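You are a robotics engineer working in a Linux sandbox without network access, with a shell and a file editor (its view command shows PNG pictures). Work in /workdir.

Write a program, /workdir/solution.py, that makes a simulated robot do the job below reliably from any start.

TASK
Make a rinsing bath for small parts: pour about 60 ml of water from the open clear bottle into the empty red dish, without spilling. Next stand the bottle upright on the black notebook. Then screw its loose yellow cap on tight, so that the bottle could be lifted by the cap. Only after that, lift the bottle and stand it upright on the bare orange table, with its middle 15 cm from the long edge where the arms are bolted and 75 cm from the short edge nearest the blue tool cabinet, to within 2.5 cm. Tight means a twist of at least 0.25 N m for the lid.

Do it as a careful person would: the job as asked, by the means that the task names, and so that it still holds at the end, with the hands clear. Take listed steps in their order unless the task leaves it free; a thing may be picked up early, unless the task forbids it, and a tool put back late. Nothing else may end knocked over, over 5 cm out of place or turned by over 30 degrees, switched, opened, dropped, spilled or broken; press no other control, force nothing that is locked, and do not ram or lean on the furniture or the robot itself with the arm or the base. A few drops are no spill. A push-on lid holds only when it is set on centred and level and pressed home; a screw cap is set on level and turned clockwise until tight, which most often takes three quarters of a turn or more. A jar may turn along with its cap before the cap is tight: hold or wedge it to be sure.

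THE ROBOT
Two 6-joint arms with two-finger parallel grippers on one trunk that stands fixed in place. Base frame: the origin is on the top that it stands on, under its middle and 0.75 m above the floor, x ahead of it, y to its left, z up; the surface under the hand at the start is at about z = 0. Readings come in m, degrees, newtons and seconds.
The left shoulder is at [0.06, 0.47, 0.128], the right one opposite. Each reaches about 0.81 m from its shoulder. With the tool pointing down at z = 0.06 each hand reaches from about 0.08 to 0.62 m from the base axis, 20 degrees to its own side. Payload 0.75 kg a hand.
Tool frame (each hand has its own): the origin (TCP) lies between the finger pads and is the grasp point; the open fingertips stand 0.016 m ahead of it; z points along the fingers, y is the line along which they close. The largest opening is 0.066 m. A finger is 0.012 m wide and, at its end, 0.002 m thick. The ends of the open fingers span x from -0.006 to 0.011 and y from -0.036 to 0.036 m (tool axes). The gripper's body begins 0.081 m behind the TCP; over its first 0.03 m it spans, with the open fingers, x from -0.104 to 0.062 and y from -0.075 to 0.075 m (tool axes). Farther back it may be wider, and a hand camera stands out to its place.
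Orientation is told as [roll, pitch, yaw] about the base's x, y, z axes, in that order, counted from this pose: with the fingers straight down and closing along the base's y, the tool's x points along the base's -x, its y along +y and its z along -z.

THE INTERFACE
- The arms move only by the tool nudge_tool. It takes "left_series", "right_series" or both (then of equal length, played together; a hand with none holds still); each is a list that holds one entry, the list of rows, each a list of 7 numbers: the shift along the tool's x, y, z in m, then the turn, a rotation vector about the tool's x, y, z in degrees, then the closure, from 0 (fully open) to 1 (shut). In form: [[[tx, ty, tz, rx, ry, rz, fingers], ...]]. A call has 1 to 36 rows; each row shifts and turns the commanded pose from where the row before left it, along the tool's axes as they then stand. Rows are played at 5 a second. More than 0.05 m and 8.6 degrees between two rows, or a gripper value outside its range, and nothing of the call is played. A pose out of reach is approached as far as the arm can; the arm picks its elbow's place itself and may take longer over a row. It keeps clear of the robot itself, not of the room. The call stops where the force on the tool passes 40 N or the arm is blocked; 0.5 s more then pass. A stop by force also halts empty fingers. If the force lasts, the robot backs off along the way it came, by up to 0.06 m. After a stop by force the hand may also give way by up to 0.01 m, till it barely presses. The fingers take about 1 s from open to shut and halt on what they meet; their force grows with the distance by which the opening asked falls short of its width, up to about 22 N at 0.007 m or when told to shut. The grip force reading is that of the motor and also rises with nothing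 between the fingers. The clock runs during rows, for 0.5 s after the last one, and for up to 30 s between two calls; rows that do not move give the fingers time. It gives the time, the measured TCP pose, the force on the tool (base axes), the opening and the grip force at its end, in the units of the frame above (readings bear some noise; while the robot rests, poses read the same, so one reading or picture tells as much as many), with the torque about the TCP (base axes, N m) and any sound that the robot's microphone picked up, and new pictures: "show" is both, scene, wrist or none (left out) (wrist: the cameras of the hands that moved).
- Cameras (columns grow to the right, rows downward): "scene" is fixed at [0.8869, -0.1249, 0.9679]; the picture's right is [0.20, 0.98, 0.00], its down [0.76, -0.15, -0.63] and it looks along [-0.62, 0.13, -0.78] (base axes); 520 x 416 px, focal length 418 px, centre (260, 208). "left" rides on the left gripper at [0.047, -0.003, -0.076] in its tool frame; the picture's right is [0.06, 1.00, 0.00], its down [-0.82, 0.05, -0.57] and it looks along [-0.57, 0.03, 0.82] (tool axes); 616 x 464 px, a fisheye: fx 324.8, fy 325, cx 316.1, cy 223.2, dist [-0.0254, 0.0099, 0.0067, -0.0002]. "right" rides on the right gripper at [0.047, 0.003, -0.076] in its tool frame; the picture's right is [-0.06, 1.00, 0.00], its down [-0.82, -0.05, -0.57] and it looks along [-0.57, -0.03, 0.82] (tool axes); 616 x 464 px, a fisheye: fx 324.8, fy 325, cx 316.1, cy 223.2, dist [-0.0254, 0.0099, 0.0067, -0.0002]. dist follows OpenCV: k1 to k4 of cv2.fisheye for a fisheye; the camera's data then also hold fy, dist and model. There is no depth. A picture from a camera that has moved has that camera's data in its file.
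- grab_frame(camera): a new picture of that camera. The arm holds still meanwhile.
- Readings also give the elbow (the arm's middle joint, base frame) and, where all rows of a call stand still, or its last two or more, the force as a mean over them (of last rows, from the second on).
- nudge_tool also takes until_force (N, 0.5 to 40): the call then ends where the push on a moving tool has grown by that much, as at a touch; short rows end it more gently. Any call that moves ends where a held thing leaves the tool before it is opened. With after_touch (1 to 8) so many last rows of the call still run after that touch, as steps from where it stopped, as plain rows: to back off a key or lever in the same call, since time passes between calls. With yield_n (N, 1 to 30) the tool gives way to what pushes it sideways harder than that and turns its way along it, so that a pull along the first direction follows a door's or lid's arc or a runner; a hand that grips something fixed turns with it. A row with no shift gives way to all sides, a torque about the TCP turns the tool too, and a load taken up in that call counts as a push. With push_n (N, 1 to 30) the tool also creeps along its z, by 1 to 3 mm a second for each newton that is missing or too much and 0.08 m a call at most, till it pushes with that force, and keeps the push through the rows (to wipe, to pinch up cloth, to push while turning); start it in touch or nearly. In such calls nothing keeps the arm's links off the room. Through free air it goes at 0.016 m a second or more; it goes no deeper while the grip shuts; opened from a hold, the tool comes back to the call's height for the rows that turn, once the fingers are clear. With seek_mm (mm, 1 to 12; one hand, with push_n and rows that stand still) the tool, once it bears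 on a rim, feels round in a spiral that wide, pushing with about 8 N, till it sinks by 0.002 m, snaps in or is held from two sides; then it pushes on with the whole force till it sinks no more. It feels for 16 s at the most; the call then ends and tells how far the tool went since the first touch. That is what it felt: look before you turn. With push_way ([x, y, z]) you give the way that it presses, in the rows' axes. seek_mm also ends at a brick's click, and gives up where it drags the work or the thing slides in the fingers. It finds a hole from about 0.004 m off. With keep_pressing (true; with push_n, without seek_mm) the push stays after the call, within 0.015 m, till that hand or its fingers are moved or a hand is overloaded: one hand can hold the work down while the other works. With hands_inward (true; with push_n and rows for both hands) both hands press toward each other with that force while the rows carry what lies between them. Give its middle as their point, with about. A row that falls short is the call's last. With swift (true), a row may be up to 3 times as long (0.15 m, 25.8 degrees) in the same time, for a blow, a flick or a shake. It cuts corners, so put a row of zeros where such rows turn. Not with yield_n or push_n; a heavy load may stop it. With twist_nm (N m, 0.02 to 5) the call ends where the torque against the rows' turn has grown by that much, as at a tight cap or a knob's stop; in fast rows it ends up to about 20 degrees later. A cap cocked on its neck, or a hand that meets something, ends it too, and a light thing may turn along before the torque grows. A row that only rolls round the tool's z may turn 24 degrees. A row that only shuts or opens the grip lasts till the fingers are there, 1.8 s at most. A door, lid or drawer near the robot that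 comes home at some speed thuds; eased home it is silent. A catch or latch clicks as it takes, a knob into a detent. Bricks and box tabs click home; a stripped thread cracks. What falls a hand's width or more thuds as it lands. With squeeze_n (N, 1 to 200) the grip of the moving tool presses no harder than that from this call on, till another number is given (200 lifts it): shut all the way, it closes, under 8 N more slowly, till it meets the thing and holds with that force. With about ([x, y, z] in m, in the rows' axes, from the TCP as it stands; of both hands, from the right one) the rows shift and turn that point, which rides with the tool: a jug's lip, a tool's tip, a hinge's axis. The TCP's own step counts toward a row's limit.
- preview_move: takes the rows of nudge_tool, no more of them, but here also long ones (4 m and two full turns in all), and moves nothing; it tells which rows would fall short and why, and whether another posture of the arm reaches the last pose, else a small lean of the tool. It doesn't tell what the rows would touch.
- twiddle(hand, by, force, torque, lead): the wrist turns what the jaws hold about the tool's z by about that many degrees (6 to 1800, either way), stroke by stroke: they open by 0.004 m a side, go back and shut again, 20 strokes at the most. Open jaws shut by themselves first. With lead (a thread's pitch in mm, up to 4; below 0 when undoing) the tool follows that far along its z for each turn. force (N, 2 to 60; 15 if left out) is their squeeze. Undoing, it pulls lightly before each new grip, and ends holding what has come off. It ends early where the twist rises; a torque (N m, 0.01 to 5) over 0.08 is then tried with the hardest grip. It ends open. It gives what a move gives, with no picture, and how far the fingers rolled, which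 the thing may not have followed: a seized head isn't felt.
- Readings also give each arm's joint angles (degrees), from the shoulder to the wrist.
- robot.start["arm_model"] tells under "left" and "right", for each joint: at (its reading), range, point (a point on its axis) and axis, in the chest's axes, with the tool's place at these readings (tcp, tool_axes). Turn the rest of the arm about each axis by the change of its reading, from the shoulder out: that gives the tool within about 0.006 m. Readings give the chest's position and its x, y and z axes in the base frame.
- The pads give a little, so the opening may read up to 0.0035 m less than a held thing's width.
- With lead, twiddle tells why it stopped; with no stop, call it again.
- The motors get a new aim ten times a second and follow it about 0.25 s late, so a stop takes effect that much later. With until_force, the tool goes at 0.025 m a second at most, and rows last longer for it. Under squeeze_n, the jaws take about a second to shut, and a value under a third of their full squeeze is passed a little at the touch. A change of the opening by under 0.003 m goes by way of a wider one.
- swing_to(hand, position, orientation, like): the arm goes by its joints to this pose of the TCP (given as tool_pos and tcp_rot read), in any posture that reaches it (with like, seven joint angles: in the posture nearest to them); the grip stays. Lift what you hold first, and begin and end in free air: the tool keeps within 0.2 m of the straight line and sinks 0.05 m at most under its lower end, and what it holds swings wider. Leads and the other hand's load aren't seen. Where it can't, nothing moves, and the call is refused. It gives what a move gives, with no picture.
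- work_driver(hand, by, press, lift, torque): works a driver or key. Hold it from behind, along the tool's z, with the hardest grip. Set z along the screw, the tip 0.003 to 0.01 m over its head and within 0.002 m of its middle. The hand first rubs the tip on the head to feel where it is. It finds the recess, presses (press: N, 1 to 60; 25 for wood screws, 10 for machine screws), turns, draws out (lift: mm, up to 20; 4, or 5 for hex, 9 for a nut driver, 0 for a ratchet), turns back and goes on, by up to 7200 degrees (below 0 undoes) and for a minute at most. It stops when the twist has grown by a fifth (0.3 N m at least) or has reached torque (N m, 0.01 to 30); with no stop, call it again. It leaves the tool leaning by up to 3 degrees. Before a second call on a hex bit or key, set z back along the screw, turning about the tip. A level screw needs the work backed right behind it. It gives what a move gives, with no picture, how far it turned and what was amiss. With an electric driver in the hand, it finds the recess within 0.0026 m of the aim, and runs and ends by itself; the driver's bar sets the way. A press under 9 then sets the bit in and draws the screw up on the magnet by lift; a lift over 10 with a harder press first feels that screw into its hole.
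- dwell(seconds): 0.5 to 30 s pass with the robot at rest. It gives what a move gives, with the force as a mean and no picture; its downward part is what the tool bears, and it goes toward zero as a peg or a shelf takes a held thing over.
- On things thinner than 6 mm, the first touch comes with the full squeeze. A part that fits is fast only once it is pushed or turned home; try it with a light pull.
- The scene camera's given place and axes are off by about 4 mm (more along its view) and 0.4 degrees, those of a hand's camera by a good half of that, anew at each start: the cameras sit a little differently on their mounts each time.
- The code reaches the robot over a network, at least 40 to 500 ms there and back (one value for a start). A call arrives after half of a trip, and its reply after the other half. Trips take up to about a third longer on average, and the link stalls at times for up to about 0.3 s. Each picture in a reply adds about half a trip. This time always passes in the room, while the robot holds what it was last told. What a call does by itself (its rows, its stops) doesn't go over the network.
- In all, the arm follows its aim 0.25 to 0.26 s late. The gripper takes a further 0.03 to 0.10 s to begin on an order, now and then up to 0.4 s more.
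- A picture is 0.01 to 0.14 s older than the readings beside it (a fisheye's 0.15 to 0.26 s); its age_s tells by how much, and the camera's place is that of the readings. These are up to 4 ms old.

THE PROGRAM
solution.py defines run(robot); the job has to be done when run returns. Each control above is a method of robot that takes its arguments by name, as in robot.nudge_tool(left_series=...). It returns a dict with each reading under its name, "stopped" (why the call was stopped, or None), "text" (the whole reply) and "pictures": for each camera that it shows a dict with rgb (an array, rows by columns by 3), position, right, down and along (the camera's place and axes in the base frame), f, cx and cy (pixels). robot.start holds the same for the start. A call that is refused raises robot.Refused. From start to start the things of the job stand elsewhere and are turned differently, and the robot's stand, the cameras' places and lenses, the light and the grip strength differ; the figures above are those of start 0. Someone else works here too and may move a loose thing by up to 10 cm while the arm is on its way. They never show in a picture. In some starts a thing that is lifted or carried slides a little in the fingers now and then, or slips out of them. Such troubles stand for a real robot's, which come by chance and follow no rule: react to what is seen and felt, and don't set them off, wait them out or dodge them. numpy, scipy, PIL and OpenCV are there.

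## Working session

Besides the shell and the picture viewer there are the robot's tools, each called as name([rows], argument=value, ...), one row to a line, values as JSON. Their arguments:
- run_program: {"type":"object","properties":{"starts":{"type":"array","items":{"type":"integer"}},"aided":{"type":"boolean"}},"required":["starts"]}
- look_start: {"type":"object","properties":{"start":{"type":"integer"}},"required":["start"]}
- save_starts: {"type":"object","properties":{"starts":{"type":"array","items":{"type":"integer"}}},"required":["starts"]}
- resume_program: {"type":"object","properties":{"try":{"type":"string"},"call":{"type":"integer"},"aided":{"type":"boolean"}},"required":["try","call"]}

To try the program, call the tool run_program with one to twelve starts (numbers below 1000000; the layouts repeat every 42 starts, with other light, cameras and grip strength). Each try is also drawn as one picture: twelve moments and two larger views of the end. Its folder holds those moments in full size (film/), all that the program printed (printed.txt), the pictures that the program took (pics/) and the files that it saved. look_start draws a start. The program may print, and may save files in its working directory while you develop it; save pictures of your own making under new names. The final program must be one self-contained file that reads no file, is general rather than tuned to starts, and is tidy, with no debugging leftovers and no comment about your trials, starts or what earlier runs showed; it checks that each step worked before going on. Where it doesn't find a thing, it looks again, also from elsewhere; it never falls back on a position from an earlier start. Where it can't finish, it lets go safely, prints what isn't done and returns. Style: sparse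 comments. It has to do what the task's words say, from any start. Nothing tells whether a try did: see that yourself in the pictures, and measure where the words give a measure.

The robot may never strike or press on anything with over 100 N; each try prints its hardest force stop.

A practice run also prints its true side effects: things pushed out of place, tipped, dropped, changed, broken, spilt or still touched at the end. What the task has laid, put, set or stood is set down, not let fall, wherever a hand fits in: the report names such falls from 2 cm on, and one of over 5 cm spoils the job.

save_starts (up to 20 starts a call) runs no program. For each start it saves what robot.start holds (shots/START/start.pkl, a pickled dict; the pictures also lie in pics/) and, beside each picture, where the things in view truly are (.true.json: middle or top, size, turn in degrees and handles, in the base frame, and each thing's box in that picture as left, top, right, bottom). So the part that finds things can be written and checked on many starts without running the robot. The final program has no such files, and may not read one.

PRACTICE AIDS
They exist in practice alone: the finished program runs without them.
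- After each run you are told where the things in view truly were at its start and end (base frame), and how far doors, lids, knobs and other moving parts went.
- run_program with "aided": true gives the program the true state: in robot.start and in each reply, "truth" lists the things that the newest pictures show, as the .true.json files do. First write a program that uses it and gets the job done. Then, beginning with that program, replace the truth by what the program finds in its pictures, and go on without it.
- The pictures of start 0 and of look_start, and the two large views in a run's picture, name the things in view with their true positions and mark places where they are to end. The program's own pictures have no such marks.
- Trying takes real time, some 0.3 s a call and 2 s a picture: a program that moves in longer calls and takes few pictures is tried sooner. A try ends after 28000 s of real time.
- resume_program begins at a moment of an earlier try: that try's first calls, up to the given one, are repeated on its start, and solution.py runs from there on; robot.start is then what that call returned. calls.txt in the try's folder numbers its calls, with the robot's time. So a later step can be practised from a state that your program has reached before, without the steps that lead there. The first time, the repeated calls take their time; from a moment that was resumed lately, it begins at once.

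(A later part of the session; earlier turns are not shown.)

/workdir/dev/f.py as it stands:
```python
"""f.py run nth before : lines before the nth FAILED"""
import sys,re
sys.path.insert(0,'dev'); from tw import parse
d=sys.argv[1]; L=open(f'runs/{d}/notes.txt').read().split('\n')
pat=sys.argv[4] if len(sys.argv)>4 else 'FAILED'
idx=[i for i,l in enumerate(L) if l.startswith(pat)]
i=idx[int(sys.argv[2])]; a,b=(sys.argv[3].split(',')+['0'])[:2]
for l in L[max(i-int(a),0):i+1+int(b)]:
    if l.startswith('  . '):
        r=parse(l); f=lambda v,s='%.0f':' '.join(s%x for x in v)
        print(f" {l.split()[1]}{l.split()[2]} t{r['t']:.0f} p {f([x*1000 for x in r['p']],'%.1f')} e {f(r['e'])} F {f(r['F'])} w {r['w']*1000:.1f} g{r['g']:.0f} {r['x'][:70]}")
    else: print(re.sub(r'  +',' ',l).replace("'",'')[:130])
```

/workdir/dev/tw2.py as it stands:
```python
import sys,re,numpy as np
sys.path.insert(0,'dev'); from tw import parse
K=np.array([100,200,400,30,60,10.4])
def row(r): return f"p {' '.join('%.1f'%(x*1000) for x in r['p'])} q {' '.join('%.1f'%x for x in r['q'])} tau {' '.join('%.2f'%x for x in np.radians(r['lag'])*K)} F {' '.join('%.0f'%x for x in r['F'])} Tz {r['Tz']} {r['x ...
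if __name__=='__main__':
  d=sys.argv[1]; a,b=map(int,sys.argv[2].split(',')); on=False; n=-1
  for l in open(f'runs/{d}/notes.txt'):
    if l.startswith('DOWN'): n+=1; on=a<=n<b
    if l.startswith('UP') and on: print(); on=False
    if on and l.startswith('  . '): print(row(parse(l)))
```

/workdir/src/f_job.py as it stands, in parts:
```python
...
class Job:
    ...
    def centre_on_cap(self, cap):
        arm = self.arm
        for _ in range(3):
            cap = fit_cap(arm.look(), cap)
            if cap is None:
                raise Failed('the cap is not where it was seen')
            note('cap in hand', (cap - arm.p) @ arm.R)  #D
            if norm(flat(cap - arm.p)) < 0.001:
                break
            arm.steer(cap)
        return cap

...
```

```bash
cd /workdir; cat > dev/g.py <<'E'
"""g.py run [from-tag] : compact story"""
import sys,re
on=len(sys.argv)<3
for l in open(f'runs/{sys.argv[1]}/notes.txt'):
    if not on and l.startswith('== '+sys.argv[2]): on=True
    if not on or l.startswith(('  . ','    ','FEEL','DOWN','UP','TILT','calib','on book','cap in hand')) and 'stopped' not in l: continue
    if l.startswith('  pic'):
        if '-p' not in sys.argv: continue
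        l=re.sub(r"0\.(?=\d)|[(),']|\.0\b|right|bottle",'',l)
    if 'stopped' in l and l.startswith('  . '): l='STOP '+l[l.index('stopped'):]
    print(re.sub(r' +',' ',l.rstrip())[:120])
E
python dev/g.py 036_start12 "seat cap" -p; python dev/tw.py 036_start12 | cut -c1-130
```

```text
== seat cap
 pic 0 [466 -309 125] 159 0 lid [467 -314 296] 128 9
SEE CAP [-1.7 1.2 21.5]
 pic 1 [466 -309 125] 159 0 lid [467 -314 296] 128 9
 pic 2 [466 -309 125] 159 0 lid [466 -309 272] 129 10
 pic 3 [466 -309 125] 159 0 lid [464 -306 272] -111 9
 pic 4 [466 -309 125] 159 0 lid [462 -307 274] 9 10
pinpoint [ 0.4512 -0.303 0.2189 0.0001 0.0001] [0.0001]
== on neck
 pic 5 [466 -309 125] 159 0 lid [462 -307 274] 9 10
SEE CAP [-1.4 1. 21.7]
LEVEL
 pic 6 [466 -309 125] 159 0 lid [466 -314 24] 9 9
 pic 7 [466 -309 125] 159 0 lid [465 -313 27] 9 10
SEE CAP [-1.5 1. 21.7]
 pic 8 [465 -308 126] 159 0 lid [465 -308 236] 9 10
 pic 9 [463 -307 125] 163 0 lid [462 -306 289] 13 0
SEE CAP [-0.8 0.9 22.3]
 pic 10 [463 -307 125] 163 0 lid [462 -306 289] 13 0
 pic 11 [463 -307 125] 163 0 lid [464 -308 266] 129 5
 pic 12 [463 -307 125] 163 0 lid [465 -304 27] -110 10
 pic 13 [463 -307 125] 163 0 lid [461 -308 27] 9 10
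pinpoint [ 0.4486 -0.3017 0.2243 -0.0013 0.0001] [0.0006]
== on neck
 pic 14 [463 -307 125] 163 0 lid [461 -308 27] 9 10
SEE CAP [-3.8 1.1 23. ]
LEVEL
 pic 15 [463 -307 125] 163 0 lid [465 -313 24] 9 10
 pic 16 [463 -307 125] 163 0 lid [461 -311 275] 9 10
SEE CAP [-3.7 1.1 22.9]
 pic 17 [463 -307 125] 163 0 lid [464 -306 242] 9 12
== screw
 pic 18 [463 -307 125] 163 0 lid [463 -306 234] 5 11
SEE CAP [-2.7 1.4 21.8]
 pic 19 [463 -308 125] 149 0 lid [462 -307 231] 60 0
SEE CAP [-2.3 1.9 22.5]
HEIGHT [-0.3 -1.9 1.3] 4.3 -0.02
== tighten
 pic 20 [463 -308 125] 149 0 lid [463 -308 231] 60 0
 pic 21 [463 -308 125] 149 0 lid [463 -308 231] 60 0
 pic 22 [463 -308 125] 149 0 lid [463 -308 231] 60 0
TWIST -18 [0.1, 0.04, 0.07, 0.1]
 pic 23 [46 -308 125] 148 1 lid [459 -308 23] 27 1
 pic 24 [461 -308 125] 148 0 lid [461 -308 231] 27 0
 pic 25 [461 -308 125] 148 0 lid [461 -308 231] 27 0
 pic 26 [461 -308 126] 148 0 lid [46 -309 231] 27 0
STOP stopped in row 5 (right hand): the force on the tool passed its limit at 40 N (the readings are from after the stop
TWIST 20 [] stopped in row 5 (right hand): the force on the tool passed
 pic 27 [459 -309 126] 148 1 lid [457 -309 231] 18 1
 pic 28 [46 -308 125] 148 0 lid [46 -308 231] 19 0
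 pic 29 [46 -308 125] 148 0 lid [46 -308 231] 19 0
 pic 30 [46 -308 125] 148 0 lid [46 -308 231] 19 0
STOP stopped in row 3 (right hand): the force on the tool passed its limit at 42 N (the readings are from after the stop
TWIST -55 [0.05, 0.09] stopped in row 3 (right hand): the force on the tool passed
 pic 31 [457 -309 126] 147 0 lid [457 -31 23] 0 0
 pic 32 [457 -309 125] 147 0 lid [458 -309 23] 0 0
 pic 33 [457 -309 125] 147 0 lid [458 -309 23] 0 0
 pic 34 [457 -309 126] 147 0 lid [457 -309 23] 0 0
STOP stopped in row 3 (right hand): the force on the tool passed its limit at 40 N (the readings are from after the stop
TWIST -18 [] stopped in row 3 (right hand): the force on the tool passed
 pic 35 [456 -31 126] 147 1 lid [455 -31 23] 0 1
 pic 36 [457 -309 125] 147 0 lid [457 -309 23] 0 0
 pic 37 [457 -309 125] 147 0 lid [457 -309 23] 0 0
 pic 38 [457 -309 125] 147 0 lid [456 -309 23] 0 0
STOP stopped in row 4 (right hand): the force on the tool passed its limit at 40 N (the readings are from after the stop
TWIST 60 [] stopped in row 4 (right hand): the force on the tool passed
 pic 39 [456 -309 126] 147 0 lid [455 -31 23] 0 0
 pic 40 [456 -309 125] 147 0 lid [456 -309 23] 0 0
 pic 41 [456 -309 125] 147 0 lid [456 -309 23] 0 0
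 pic 42 [456 -309 126] 147 0 lid [455 -309 23] 0 0
STOP stopped in row 4 (right hand): the force on the tool passed its limit at 40 N (the readings are from after the stop
TWIST -100 [] stopped in row 4 (right hand): the force on the tool passed
 pic 43 [455 -31 126] 147 0 lid [454 -31 23] 0 0
FAILED the cap is not tight
 pic 44 [455 -309 125] 147 0 lid [455 -309 23] 0 0
----- 036_start12
    p 448.6 -301.5 261.6 q6 -19 F 16 6 7 S 0 0 0 Tz -0.01 lag 0.08  idle
    p 448.1 -301.1 254.3 q6 -19 F 15 7 11 S 0 0 0 Tz 0.05 lag 0.05  | b 463 -308 149 0 rel -89
TWIST -18 [0.1, 0.04, 0.07, 0.1]
    p 445.6 -302.0 252.7 q6 14 F 3 0 35 S 0 0 0 Tz 0.10 lag 0.10  | b 46 -308 148 1 rel -121
    p 447.4 -302.4 262.7 q6 18 F 5 1 -2 S 0 0 0 Tz 0.05 lag 0.02  idle
    p 447.6 -302.5 254.2 q6 18 F 18 8 14 S 0 0 0 Tz -0.02 lag 0.04  | b 461 -308 148 0 rel -121
    p 444.4 -303.3 253.9 q6 27 F -2 -1 1 S 0 0 0 Tz -0.04 lag 0.61 STOP
TWIST 20 [] stopped in row 5 (right hand): the force on the tool passed
    p 444.4 -303.3 253.9 q6 27 F -2 -1 1 S 0 0 0 Tz -0.04 lag 0.61 STOP | b 459 -309 148 1 rel -130
    p 445.3 -302.5 263.2 q6 -56 F 17 8 8 S 0 0 0 Tz -0.07 lag 0.07  idle
    p 446.0 -302.5 253.9 q6 -56 F 19 8 14 S 0 0 0 Tz -0.04 lag 0.09  | b 46 -308 148 0 rel -129
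    p 442.8 -304.3 253.5 q6 -38 F -4 -2 2 S 0 0 0 Tz 0.06 lag 0.13 STOP
TWIST -55 [0.05, 0.09] stopped in row 3 (right hand): the force on the tool passed
    p 442.8 -304.3 253.5 q6 -38 F -4 -2 2 S 0 0 0 Tz 0.06 lag 0.13 STOP | b 457 -309 147 0 rel -147
    p 443.4 -302.8 262.9 q6 -19 F 17 7 8 S 0 0 0 Tz -0.06 lag 0.00  idle
    p 443.4 -303.1 253.5 q6 -19 F 18 8 13 S 0 0 0 Tz -0.02 lag -0.01  | b 457 -309 147 0 rel -147
    p 441.6 -304.3 253.6 q6 -19 F -0 -2 2 S 0 0 0 Tz 0.02 lag 0.00 STOP
TWIST -18 [] stopped in row 3 (right hand): the force on the tool passed
    p 441.6 -304.3 253.6 q6 -19 F -0 -2 2 S 0 0 0 Tz 0.02 lag 0.00 STOP | b 456 -31 147 1 rel -147
    p 442.7 -303.3 263.1 q6 58 F 5 2 -0 S 0 0 0 Tz -0.01 lag -0.01  idle
    p 442.9 -304.1 253.7 q6 58 F 17 8 15 S 0 0 0 Tz 0.00 lag 0.01  | b 457 -309 147 0 rel -147
    p 441.8 -304.6 253.6 q6 58 F 0 -1 4 S 0 0 0 Tz 0.05 lag -0.00 STOP
TWIST 60 [] stopped in row 4 (right hand): the force on the tool passed
    p 441.8 -304.6 253.6 q6 58 F 0 -1 4 S 0 0 0 Tz 0.05 lag -0.00 STOP | b 456 -309 147 0 rel -147
    p 440.7 -303.8 262.5 q6 -101 F 18 8 8 S 0 0 0 Tz -0.01 lag 0.04  idle
    p 439.7 -304.0 253.8 q6 -101 F 18 8 13 S 0 0 0 Tz 0.02 lag 0.04  | b 456 -309 147 0 rel -147
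    p 438.2 -304.6 253.4 q6 -101 F 1 -0 5 S 0 0 0 Tz 0.08 lag 0.01 STOP
TWIST -100 [] stopped in row 4 (right hand): the force on the tool passed
    p 438.2 -304.6 253.4 q6 -101 F 1 -0 5 S 0 0 0 Tz 0.08 lag 0.01 STOP | b 455 -31 147 0 rel -147
FAILED the cap is not tight
```

```bash
cd /workdir; python dev/tw2.py 036_start12 0,6 | awk '{ if (NF==0) print; else print $2,$3,$4,"q",$7,$8,$10,$11,"F",$20,$21,$22,$24,$25}' | awk 'NF==0||$3<254.6'
```

```text
448.5 -301.1 254.4 q 13.6 67.2 95.7 -19.2 F 20 9 11 0.05 
448.2 -301.2 254.4 q 13.4 67.5 95.4 -19.2 F 18 6 10 0.05 
448.1 -301.1 254.3 q 13.4 67.5 95.3 -19.2 F 15 7 11 0.05 
447.5 -301.5 254.0 q 13.1 68.0 95.1 -19.2 F 15 5 19 0.07 
447.0 -301.7 253.7 q 13.1 68.1 95.1 -19.2 F 14 5 27 0.08 
446.5 -301.6 253.4 q 13.1 68.2 95.1 -19.2 F 0 -1 21 0.08 
446.4 -302.0 253.0 q 13.0 68.3 95.1 -19.2 F 3 1 36 -0.04 
445.6 -302.1 252.9 q 13.1 68.2 95.4 -7.4 F 0 -2 32 0.1 
445.6 -302.1 252.8 q 13.1 68.2 95.4 -0.7 F 5 1 35 0.04 
445.6 -302.1 252.7 q 13.0 68.3 95.3 6.4 F 5 1 36 0.07 
445.6 -302.0 252.7 q 13.1 68.3 95.3 13.5 F 3 0 35 0.1 

448.6 -301.9 254.3 q 13.4 67.5 95.3 18.4 F 19 9 11 -0.03 
447.8 -302.4 254.2 q 12.9 68.3 94.6 18.4 F 20 9 12 -0.01 
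447.6 -302.5 254.2 q 12.6 68.7 94.2 18.4 F 18 8 14 -0.02 
446.7 -302.9 253.9 q 12.3 69.2 93.9 18.4 F 15 5 20 0.01 
446.2 -303.0 253.3 q 12.2 69.4 93.9 18.4 F 3 -0 20 -0.01 
444.9 -303.4 253.0 q 12.3 69.4 94.3 18.4 F -6 -3 21 0.03 
444.9 -303.3 252.6 q 12.3 69.4 94.3 18.5 F 4 -1 38 0.02 
444.4 -303.3 253.9 q 12.1 69.3 94.4 27.2 F -2 -1 1 -0.04 stopped

446.3 -302.3 254.0 q 13.2 67.8 95.6 -56.3 F 19 10 10 -0.05 
446.3 -302.4 254.0 q 13.0 68.1 95.3 -56.3 F 19 9 12 -0.02 
446.0 -302.5 253.9 q 12.8 68.5 94.9 -56.3 F 19 8 14 -0.04 
444.5 -303.0 253.8 q 12.2 69.3 94.3 -56.3 F 13 6 19 -0.04 
444.0 -303.3 253.3 q 12.2 69.4 94.5 -56.3 F -2 -1 14 0.01 
444.1 -303.4 252.8 q 12.2 69.4 94.5 -56.3 F 6 2 30 0.0 
443.6 -304.1 252.5 q 12.2 69.6 94.5 -56.4 F -4 -3 28 0.07 
443.6 -304.1 252.3 q 12.2 69.6 94.5 -56.4 F -6 -2 32 0.05 
442.7 -304.6 252.3 q 12.2 69.5 94.9 -56.4 F -12 -5 27 0.03 
442.9 -304.5 252.1 q 12.3 69.5 94.9 -44.6 F -10 -5 30 0.05 
443.0 -304.5 251.9 q 12.3 69.5 94.9 -44.5 F -6 -3 36 0.03 
443.0 -304.4 251.8 q 12.3 69.5 94.9 -37.7 F -13 -7 29 0.09 
442.8 -304.3 253.5 q 12.3 69.2 95.2 -37.6 F -4 -2 2 0.06 stopped

444.2 -302.7 254.5 q 12.8 68.3 95.5 -19.2 F 21 10 10 -0.05 
444.0 -302.8 254.0 q 12.6 68.7 95.2 -19.2 F 20 9 11 -0.04 
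443.5 -303.0 253.6 q 12.2 69.4 94.6 -19.1 F 19 9 12 -0.05 
443.4 -303.1 253.5 q 11.9 69.8 94.1 -19.1 F 18 8 13 -0.02 
443.1 -303.3 253.1 q 11.7 70.1 93.9 -19.1 F 13 5 18 0.02 
442.0 -303.6 253.1 q 11.7 70.1 94.2 -19.1 F 1 0 16 -0.04 
442.0 -303.8 252.6 q 11.7 70.2 94.1 -19.2 F -3 -2 24 0.08 
441.9 -303.9 252.0 q 11.8 70.2 94.3 -19.2 F -3 -2 32 0.02 
441.6 -304.3 253.6 q 11.7 70.1 94.4 -19.2 F -0 -2 2 0.02 stopped

443.7 -303.6 253.9 q 12.5 68.8 95.3 58.4 F 19 9 12 -0.03 
443.8 -303.7 253.9 q 12.4 69.0 95.0 58.4 F 17 9 13 -0.03 
442.9 -304.1 253.7 q 11.8 69.8 94.3 58.4 F 17 8 15 0.0 
442.3 -304.4 253.4 q 11.6 70.2 94.1 58.3 F 15 7 23 -0.05 
442.3 -304.5 253.0 q 11.6 70.3 94.0 58.4 F 3 1 21 -0.04 
441.8 -304.6 253.6 q 11.5 70.2 94.1 58.4 F 0 -1 4 0.05 stopped

440.9 -303.5 254.3 q 12.0 69.4 95.2 -101.5 F 19 9 10 0.02 
440.6 -303.6 253.8 q 11.8 69.8 94.8 -101.4 F 20 9 11 0.0 
440.1 -303.8 253.8 q 11.4 70.4 94.2 -101.4 F 18 8 12 0.01 
439.7 -304.0 253.8 q 11.1 70.8 93.9 -101.4 F 18 8 13 0.02 
439.0 -304.4 253.4 q 10.9 71.1 93.8 -101.4 F 16 7 20 0.02 
438.5 -304.3 253.0 q 10.9 71.3 93.7 -101.5 F 2 0 19 0.01 
438.5 -304.5 252.7 q 10.9 71.3 93.8 -101.4 F 4 -1 27 0.04 
438.5 -304.6 252.4 q 10.9 71.4 93.7 -101.3 F -2 -3 28 0.06 
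438.2 -304.6 253.4 q 10.8 71.3 93.8 -101.3 F 1 -0 5 0.08 stopped
```

```bash
cd /workdir; python dev/f.py 036_start12 0 0,150 LEVEL | grep -vE "^ cap \[" | cut -c1-100 | awk 'NR<62 || NR%9==0' | head -80
```

```text
LEVEL
 2r t439 p 451.8 -305.8 280.5 e 1 -2 0 F 22 9 12 w 30.4 g24 
 3r t440 p 451.5 -306.6 272.1 e 1 -1 -1 F 22 10 12 w 30.4 g24 
 3r t441 p 452.8 -307.7 264.5 e -0 -0 0 F 21 10 11 w 30.4 g24 
 3r t443 p 452.1 -308.1 257.9 e 1 0 1 F 21 9 10 w 30.4 g24 
 1r t444 p 452.0 -308.2 257.9 e 1 0 1 F 14 6 6 w 30.4 g24 
 1r t444 p 453.1 -307.7 257.7 e -0 -0 1 F 21 9 11 w 30.4 g24 
 1r t445 p 452.9 -307.9 257.6 e -0 -0 -0 F 21 9 11 w 30.4 g24 
 1r t446 p 453.1 -307.8 257.4 e -0 -0 -2 F 20 8 12 w 30.4 g23 
 1r t447 p 452.7 -308.0 257.3 e -0 0 -3 F 20 8 13 w 30.4 g24 
 1r t448 p 452.8 -307.9 257.2 e -0 0 -5 F 19 9 14 w 30.4 g24 
 pic 6 right (bottle, [0.466, -0.309, 0.125], 159.0, 0) (lid, [0.466, -0.314, 0.24], 9.0, 9)
 5r t450 p 452.1 -307.0 286.4 e -1 4 -1 F -19 -8 -15 w 30.4 g24 
 pic 7 right (bottle, [0.466, -0.309, 0.125], 159.0, 0) (lid, [0.465, -0.313, 0.27], 9.0, 10)
SEE CAP [-1.5 1. 21.7]
 1r t451 p 453.8 -305.1 283.0 e -1 3 -4 F 6 2 9 w 30.4 g24 
 3r t452 p 455.2 -304.2 270.2 e -3 2 -0 F 11 4 10 w 30.4 g24 
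 3r t454 p 454.3 -301.5 255.6 e -2 -0 7 F 18 7 11 w 30.4 g24 
 3r t455 p 453.5 -301.5 253.9 e -1 -0 3 F 22 8 10 w 30.4 g24 
 1r t456 p 452.9 -301.9 253.1 e -0 -0 4 F 22 8 10 w 30.4 g24 
 pic 8 right (bottle, [0.465, -0.308, 0.126], 159.0, 0) (lid, [0.465, -0.308, 0.236], 9.0, 10)
 ring [ 0.45 -0.303 0.2189] 0.12 0.0
 1r t457 p 452.7 -301.9 253.1 e -0 -0 4 F 11 6 2 w 30.4 g24 
FEEL 0 [-0.1 -0. 12.5] -2.9
 1r t458 p 453.1 -301.5 252.6 e -1 -0 3 F 20 8 9 w 30.4 g24 
FEEL 0 [ 0.3 0.5 12. ] -2.5
 1r t459 p 453.0 -301.6 252.3 e -0 -0 2 F 19 8 9 w 30.4 g24 
FEEL 0 [ 0.3 0.2 11.6] -2.0
 1r t460 p 453.1 -301.4 252.1 e -1 -0 2 F 18 8 9 w 30.4 g24 
FEEL 0 [ 0.3 0.6 11.4] -1.3
 1r t461 p 452.5 -302.0 251.2 e 0 0 2 F 20 9 11 w 30.4 g24 
FEEL 0 [-0. -0.2 10.5] -1.2
 1r t462 p 452.2 -302.1 251.1 e 0 0 1 F 18 7 9 w 30.4 g24 
FEEL 0 [-0.5 -0.1 10.4] -0.5
 1r t462 p 451.9 -302.0 251.1 e 0 0 -0 F 15 5 10 w 30.4 g24 
FEEL 0 [-0.5 -0.2 10.4] 0.3
 1r t464 p 452.2 -301.9 250.9 e 0 -0 -1 F 17 7 10 w 30.4 g23 
FEEL 0 [-0.2 0.1 10.2] 1.0
 1r t464 p 452.0 -301.8 251.0 e 0 -0 -2 F 18 6 12 w 30.4 g24 
FEEL 0 [-0.3 0.1 10.3] 1.9
 1r t465 p 452.2 -301.8 250.9 e 0 -0 -3 F 19 8 14 w 30.4 g24 
FEEL 0 [-0.2 0.3 10.2] 2.7
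 1r t466 p 452.0 -301.6 250.1 e 0 -0 -4 F 16 7 12 w 30.4 g24 
FEEL 0 [-0.2 0.4 9.4] 2.9
 1r t467 p 451.8 -301.6 250.1 e 1 -0 -4 F 17 8 13 w 30.4 g24 
FEEL 0 [-0.5 0.6 9.4] 3.7
 1r t468 p 451.7 -301.7 250.0 e 1 -0 -5 F 11 6 8 w 30.4 g24 
FEEL 0 [-0.4 0.3 9.3] 4.4
 1r t469 p 452.0 -301.7 250.0 e 0 -0 -6 F 7 4 8 w 30.4 g24 
FEEL 0 [-0.2 0.5 9.3] 5.2
 1r t470 p 451.2 -302.1 250.0 e 1 0 -6 F 11 6 10 w 30.4 g24 
FEEL 1 [-0.8 -0.1 9.3] 5.3
 1r t471 p 451.0 -302.0 249.7 e 1 0 -6 F 9 4 7 w 30.4 g23 
FEEL 2 [-1.2 0.2 9.1] 5.0
 1r t472 p 450.9 -302.0 249.6 e 2 0 -6 F 2 1 3 w 30.4 g24 
FEEL 3 [-1.2 0.1 9. ] 5.0
 1r t473 p 452.0 -302.5 249.3 e 0 1 -7 F 14 5 14 w 30.4 g24 
FEEL 3 [-0.1 -0.2 8.6] 5.5
 1r t474 p 451.9 -302.4 249.4 e 0 0 -7 F 7 4 8 w 30.4 g23 
FEEL 4 [-0.1 -0.3 8.7] 5.6
 1r t475 p 452.0 -302.5 249.4 e 0 1 -7 F 4 2 6 w 30.4 g24 
 1r t476 p 451.9 -302.3 249.4 e 0 0 -7 F 7 3 8 w 30.4 g24 
FEEL 10 [-0. 0.2 8.5] 5.4
 1r t484 p 452.8 -301.9 249.4 e -0 -0 -7 F 0 -1 1 w 30.4 g24 
FEEL 19 [-2.6 0.1 8.7] 5.6
 1r t492 p 454.0 -303.7 249.4 e -2 2 -7 F 0 -1 2 w 30.4 g24 
 ring search [ 0.4492 -0.301 0.2189] 0.077
 1r t511 p 448.6 -301.1 287.9 e 0 -0 -2 F 5 2 2 w 30.4 g24 
SEE CAP [-3.8 1.1 23. ]
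 1r t524 p 452.8 -306.7 259.2 e -0 0 0 F 19 8 10 w 30.4 g24 
 2r t531 p 452.0 -303.7 290.7 e 0 3 -6 F 1 -1 5 w 30.4 g24 
```

```bash
cd /workdir; ls; wc -l src/*.py; cat src/a_base.py src/b_arm.py
```

```text
dev
pics
runs
shots
solution.py
src
start0
state.pkl
   87 src/a_base.py
  258 src/b_arm.py
  145 src/c_view.py
  208 src/d_find.py
   49 src/e_calib.py
  605 src/f_job.py
 1352 total
"""Pour 60 ml into the dish, cap the bottle on the notebook, then stand it at its place on the table."""
import cv2
import numpy as np
from scipy.ndimage import gaussian_filter1d
from scipy.optimize import least_squares
from scipy.spatial.transform import Rotation
import pickle  #D
np.set_printoptions(precision=4, suppress=True, linewidth=250)  #D
NOTES = []; TAG = ['']; JOB = []  #D
def tag(t):  #D
    TAG[0] = t; note('==', t); j = JOB[0]  #D
    state = {k: v for k, v in vars(j).items() if k not in ('arm', 'eye', 'label')}  #D
    arms = [{k: v for k, v in vars(a).items() if k not in ('robot', 'reply')} for a in (j.arm, j.eye)]  #D
    with open('state.pkl', 'ab') as f: pickle.dump((t, max(j.arm.reply['t'], j.eye.reply['t']), state, arms, j.label and vars(j.label)), f)  #D
def note(*a):  #D
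    if not NOTES: NOTES.append(open('notes.txt', 'w'))  #D
    print(*a, file=NOTES[0], flush=True)  #D

UP = np.array([0.0, 0.0, 1.0])


class Failed(Exception):
    pass


# ---------------------------------------------------------------- geometry

def turn(v):
    """Rotation matrix of a rotation vector in degrees."""
    return cv2.Rodrigues(np.radians(np.asarray(v, float)))[0]


def turn_of(R):
    return Rotation.from_matrix(R).as_rotvec(degrees=True)


def Ry(a):
    return turn([0, a, 0])


def Rz(a):
    return turn([0, 0, a])


def tool_axes(heading, down, roll=0.0):
    return Rz(heading) @ Ry(90 + down) @ Rz(roll)


def way(heading):
    return Rz(heading)[:, 0]


def bearing(v):
    return np.degrees(np.arctan2(v[1], v[0]))


def wrap(a):
    return (a + 180) % 360 - 180


def norm(v):
    return np.linalg.norm(v, axis=-1)


def flat(v):
    return np.array([v[0], v[1], 0.0])


def circle(radius, z=0.0, n=72):
    a = np.linspace(0, 2 * np.pi, n, endpoint=False)
    return np.stack([radius * np.cos(a), radius * np.sin(a), np.full(n, z)], -1)


def grid(centre, half, step):
    axes = [c + np.arange(-h, h + 1e-9, step) if h else [c] for c, h in zip(centre, half)]
    return np.stack(np.meshgrid(*axes, indexing='ij'), -1).reshape(-1, 3)


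def robust_fit(residual, x, scale, rounds=5):
    x = np.array(x, float)
    for _ in range(rounds):
        r = residual(x)
        J = np.stack([(residual(x + 1e-5 * e) - r) / 1e-5 for e in np.eye(len(x))], 1)
        w = 1 / np.sqrt(1 + (r / scale) ** 2)
        x -= np.linalg.lstsq(J * w[:, None], r * w, rcond=None)[0]
    return x


# ---------------------------------------------------------------- arms

UPPER_ARM = np.array([0.0595, 0.0, 0.3])
FOREARM, HAND = 0.3, 0.1997
OPEN, FINGERTIP = 0.066, 0.016
STIFFNESS = np.array([100, 200, 400, 30, 60, 10.4])  # N m per radian
GENTLE = 36.0  # N, safely under the force at which the robot stops
MOVING_JOINTS = [0, 1, 3, 4, 5, 6]


def camera_pose(picture):
    axes = np.array([picture['right'], picture['down'], picture['along']], float).T
    return np.array(picture['position'], float), Rotation.from_matrix(axes).as_matrix()


class Arm:
    """Moves one arm by aims in joint space, corrected for its joint offsets and its sag."""

    def __init__(self, robot, side):
        self.robot, self.side = robot, side
        model = robot.start['arm_model'][side]
        self.shoulder = np.array(model['point'][1]) + robot.start['chest position']
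        self.range = np.array(model['range'])[MOVING_JOINTS]
        self.offset, self.lift = np.zeros(6), 0.0
        self.read(robot.start)
        self.closure = 0.0
        self.closure = 0.0 if self.width > 0.063 else 1.0 if self.reply[side + '_grip_force'] > 5 else 1 - self.width / 0.066  #D
        p, R = self.forward(self.q)
        c, axes = camera_pose(robot.start['pictures'][side]) if side in robot.start['pictures'] else camera_pose(robot.grab_frame(camera=side)['pictures'][side])  #D
        #R c, axes = camera_pose(robot.start['pictures'][side])
        self.read_mount = self.mount = (R.T @ (c - p), R.T @ axes)
        self.home = self.q.copy()
        self.resync()

    def forward(self, q):
        swing = Rz(q[0])
        fore = swing @ Ry(q[1] + q[2])
        R = fore @ Rz(q[3]) @ Ry(q[4]) @ Rz(q[5])
        return self.shoulder + swing @ Ry(q[1]) @ UPPER_ARM + fore[:, 2] * FOREARM + R[:, 2] * HAND, R

    def inverse(self, p, R, near):
        wrist = p - R[:, 2] * HAND - self.shoulder
        far, upper = norm(wrist), norm(UPPER_ARM)

        def corner(a, b):
            return np.degrees(np.arccos(np.clip((a * a + far * far - b * b) / (2 * a * far), -1, 1)))

        lean = np.degrees(np.arccos(wrist[2] / far))
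        q2 = lean - corner(upper, FOREARM) - np.degrees(np.arctan2(UPPER_ARM[0], UPPER_ARM[2]))
        fore = lean + corner(FOREARM, upper)
        M = (Rz(bearing(wrist)) @ Ry(fore)).T @ R
        a, b, c = bearing(M[:, 2]), np.degrees(np.arccos(np.clip(M[2, 2], -1, 1))), bearing([-M[2, 0], M[2, 1]])
        steps = [wrap(np.array(w) - near[3:]) for w in ((a, b, c), (a + 180, -b, c + 180))]
        return np.r_[bearing(wrist), q2, fore - q2, near[3:] + min(steps, key=lambda s: np.abs(s).sum())]

    def pose(self, q):
        p, R = self.forward(q)
        return p + UP * self.lift, R

    def solve(self, p, R, near=None):
        return self.inverse(p - UP * self.lift, R, self.goal if near is None else near)

    def facing(self, p, down=90.0, roll=0.0):
        """Joint angles with the tool at p, pointing away from the shoulder and down."""
        heading = bearing(p - self.shoulder)
        return self.solve(p, tool_axes(heading, down, roll), np.array([heading, 0, 90, 0, 100, roll]))

    def sideways(self, p, down):
        """Joint angles with the tool at p, turned to the left far enough for the wrist to stay off the shoulder."""
        radial = bearing(p - self.shoulder)
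        for heading in radial + np.arange(40, 120, 5):
            if norm(flat(p - self.shoulder) - way(heading) * HAND) > 0.16:
                break
        return self.solve(p, tool_axes(heading, down), np.array([radial, 0, 130, 100, 80, -120]))

    def polar(self, radius, heading, z):
        return flat(self.shoulder) + way(heading) * radius + UP * z

    def margin(self, q):
        """Degrees left to the nearest joint limit."""
        q = q - self.offset
        return min(np.minimum(q - self.range[:, 0], self.range[:, 1] - q).min(), q[2] - 20)

    def read(self, reply):
        self.reply = reply
        R = Rotation.from_euler('xyz', reply[self.side + '_tcp_rot'], degrees=True).as_matrix() @ Ry(180)
        joints = np.array(reply[self.side + '_joint angles'])[MOVING_JOINTS]
        self.q = self.inverse(np.array(reply[self.side + '_tool_pos']), R, joints)
        self.width = reply[self.side + '_width']
        self.force = np.array(reply.get(self.side + '_mean force', reply[self.side + '_ft_force']))
        self.load, self.twist = self.force[2], reply[self.side + '_ft_torque'][2]
        self.p, self.R = self.pose(self.q + self.offset)

    def resync(self):
        self.sent, self.goal, self.trim = self.q.copy(), self.q + self.offset, np.zeros(6)

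    @property
    def aim(self):
        return self.pose(self.goal)

    def line(self, poses, step=0.03, swing=6.0):
        q, (p0, R0), path = self.goal, self.aim, []
        for p1, R1 in poses:
            spin = turn_of(R0.T @ R1)
            n = max(1, int(np.ceil(max(norm(p1 - p0) / step, norm(spin) / swing) - 1e-6)))
            for u in np.arange(1, n + 1) / n:
                q = self.solve(p0 + (p1 - p0) * u, R0 @ turn(spin * u), q)
                path.append(q)
            p0, R0 = p1, R1
        return path

    def arc(self, *stations, step=0.03, swing=7.0):
        path = []
        for a, b in zip((self.goal,) + stations, stations):
            poses = [self.forward(a + (b - a) * u) for u in np.linspace(0, 1, 9)]
            n = 8 * max(max(norm(s[0] - r[0]) / step, norm(turn_of(r[1].T @ s[1])) / swing)
                        for r, s in zip(poses, poses[1:]))
            n = int(max(n, np.abs(b - a).max() / (1.5 * swing))) + 1
            path += [a + (b - a) * i / n for i in range(1, n + 1)]
        return path

    def play(self, path, **options):
        """Follow a path of joint angles. False if the robot stopped on the way."""
        if min(self.margin(q) for q in path) < -1:
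            note('LIMIT', [q for q in path if self.margin(q) < -1][0])  #D
            raise Failed('a pose is out of reach')
        for first in range(0, len(path), 36):
            rows, (p0, R0) = [], self.forward(self.sent)
            for q in path[first:first + 36]:
                self.goal, self.sent = q, q - self.offset + self.trim
                p1, R1 = self.forward(self.sent)
                rows.append([float(x) for x in (*(R0.T @ (p1 - p0)), *turn_of(R0.T @ R1), self.closure)])
                p0, R0 = p1, R1
            self.read(self.robot.nudge_tool(**{self.side + '_series': [rows]}, **options))
            self.say('  .', len(rows))  #D
            if self.reply['stopped']:
                self.resync()
                return False
        return True

    def follow(self, path):
        if not self.play(path):
            raise Failed('the arm was stopped on its way')

    def go(self, p, R=None, step=0.03, swing=6.0):
        self.follow(self.line([(p, self.aim[1] if R is None else R)], step, swing))

    def settle(self, tries=2, within=0.0015):
        for _ in range(tries):
            p, R = self.aim
            if norm(p - self.p) < within and norm(turn_of(self.R.T @ R)) < 0.6:
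                break
            self.trim += self.goal - self.offset - self.q
            self.play([self.goal])

    def levers(self):
        """How far the tool goes for a radian of each joint."""
        p = self.forward(self.q)[0]
        return np.array([self.forward(self.q + np.degrees(1e-4) * e)[0] - p for e in np.eye(6)]) / 1e-4

    def coax(self, miss, within=0.0005):
        """Wind up the base and the wrist, which move in jerks, against a level miss. False if there is none."""
        levers = self.levers()[[0, 4], :2]
        short = np.linalg.solve(levers.T, miss[:2]) * norm(levers)
        step = np.sign(short) * np.maximum(0.6 * np.abs(short), 0.0005) * (np.abs(short) > within)
        self.trim[[0, 4]] += np.degrees(step / norm(levers))
        return step.any()

    def steer(self, p):
        for _ in range(20):
            if not self.coax(p - self.p):
                break
            self.follow([self.goal])

    def descend(self, p):
        """Bring the upright tool down closely to p, learning on the way how far it trails."""
        self.go(p + UP * 0.022, step=0.008)
        for above in (0.013, 0.006):
            self.go(p + UP * above, step=0.003)
            self.trim += self.goal - self.offset - self.q
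        self.go(p, step=0.002)
        self.steer(p)

    def roll(self, angle, swing=8.0):
        return self.arc(np.r_[self.goal[:5], angle], swing=swing)

    def touch_down(self, depth, step=0.002):
        """Go down until the tool stops following or bears on something. False if it met nothing."""
        heights, loads, span = [self.p[2]], [self.load], round(0.006 / step)
        for _ in range(int(depth / step)):
            if not self.play(self.line([(self.aim[0] - UP * step, self.aim[1])])):
                return True
            if len(heights) >= span and heights[-span] - self.p[2] < 0.0026:
                return True
            if self.load > max(15, np.median(loads[-5:]) + 7):
                return True
            heights.append(self.p[2])
            loads.append(self.load)
        return False

    def creep_to(self, height):
        for _ in range(20):
            if self.p[2] > height:
                self.go(self.aim[0] - UP * 0.0008)

    def lean(self, newtons):
        """Wind up the joints so that the tool presses down so much harder and stays in its place."""
        self.trim -= np.degrees(self.levers()[:, 2] * newtons / STIFFNESS)
        return self.play([self.goal] * 4)

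    def press(self, newtons):
        """Lean on what the tool touches until it bears about so much. False if the robot stopped."""
        for _ in range(6):
            short = min(newtons, np.sqrt(max(GENTLE ** 2 - norm(self.force[:2]) ** 2, 0))) - self.load
            if -4 < short < 2 and self.load > newtons - 2:
                break
            if not self.lean(np.clip(short, -10, 10)):
                return False
        return True

    def grip(self, closure):
        self.closure = closure
        self.play([self.goal])

    def wait(self, seconds):
        self.read(self.robot.dwell(seconds=seconds))

    def picture(self):
        """A new picture and the joint angles at which it was taken."""
        reply = self.robot.grab_frame(camera=self.side)  #D
        picture = reply['pictures'][self.side]  #D
        #R picture = self.robot.grab_frame(camera=self.side)['pictures'][self.side]
        c, axes = camera_pose(picture)
        R = axes @ self.read_mount[1].T
        self.q = self.inverse(c - R @ self.read_mount[0], R, self.q)
        self.p, self.R = self.pose(self.q + self.offset)
        self.keep(picture, reply.get('truth'))  #D
        return picture, self.q

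    def camera(self, q):
        p, R = self.pose(q + self.offset)
        return p + R @ self.mount[0], R @ self.mount[1]

    def look(self):
        picture, q = self.picture()
        return View(picture, *self.camera(q), self.width)

    def keep(self, picture, truth):  #D
        with open('log.pkl', 'ab') as f: pickle.dump(dict(side=self.side, pic=picture, q=self.q, cam=self.camera(self.q), p=self.p, R=self.R, truth=truth, closure=self.closure, width=self.width, tag=TAG[0], t=self.reply['t'], offset=self.offset, lift=self.lift, mount=self.mount), f)  #D
        NOTES.append(0) if NOTES else note('start')  #D
        note('  pic', len(NOTES) - 2, self.side, *[(t['name'][-6:], t['centre'], t.get('yaw'), t.get('tilt')) for t in truth or [] if t['name'] in ('water bottle', 'lid')])  #D

    def say(self, *tag):  #D
        d = self.reply; p, R = self.aim; s = self.side  #D
        extra = [l for l in d['text'].split('\n') if not l.startswith(('left_', 'right_', 'chest', 't:', 'right joints', 'left joints', 'stops so far'))]  #D
        note(*tag, s[0], 't', d['t'], 'p', self.p, 'e', np.round((p - self.p) * 1000, 1), np.round(turn_of(R @ self.R.T), 1), 'q', self.q.round(1), 'F', d[s + '_ft_force'], 'Tz', d[s + '_ft_torque'][2], 'S', '[0 0 0]', 'lag', (self.sent - self.q).round(2), 'w', self.width, d[s + '_grip_force'], d['stopped'] or '', *extra)  #D
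```

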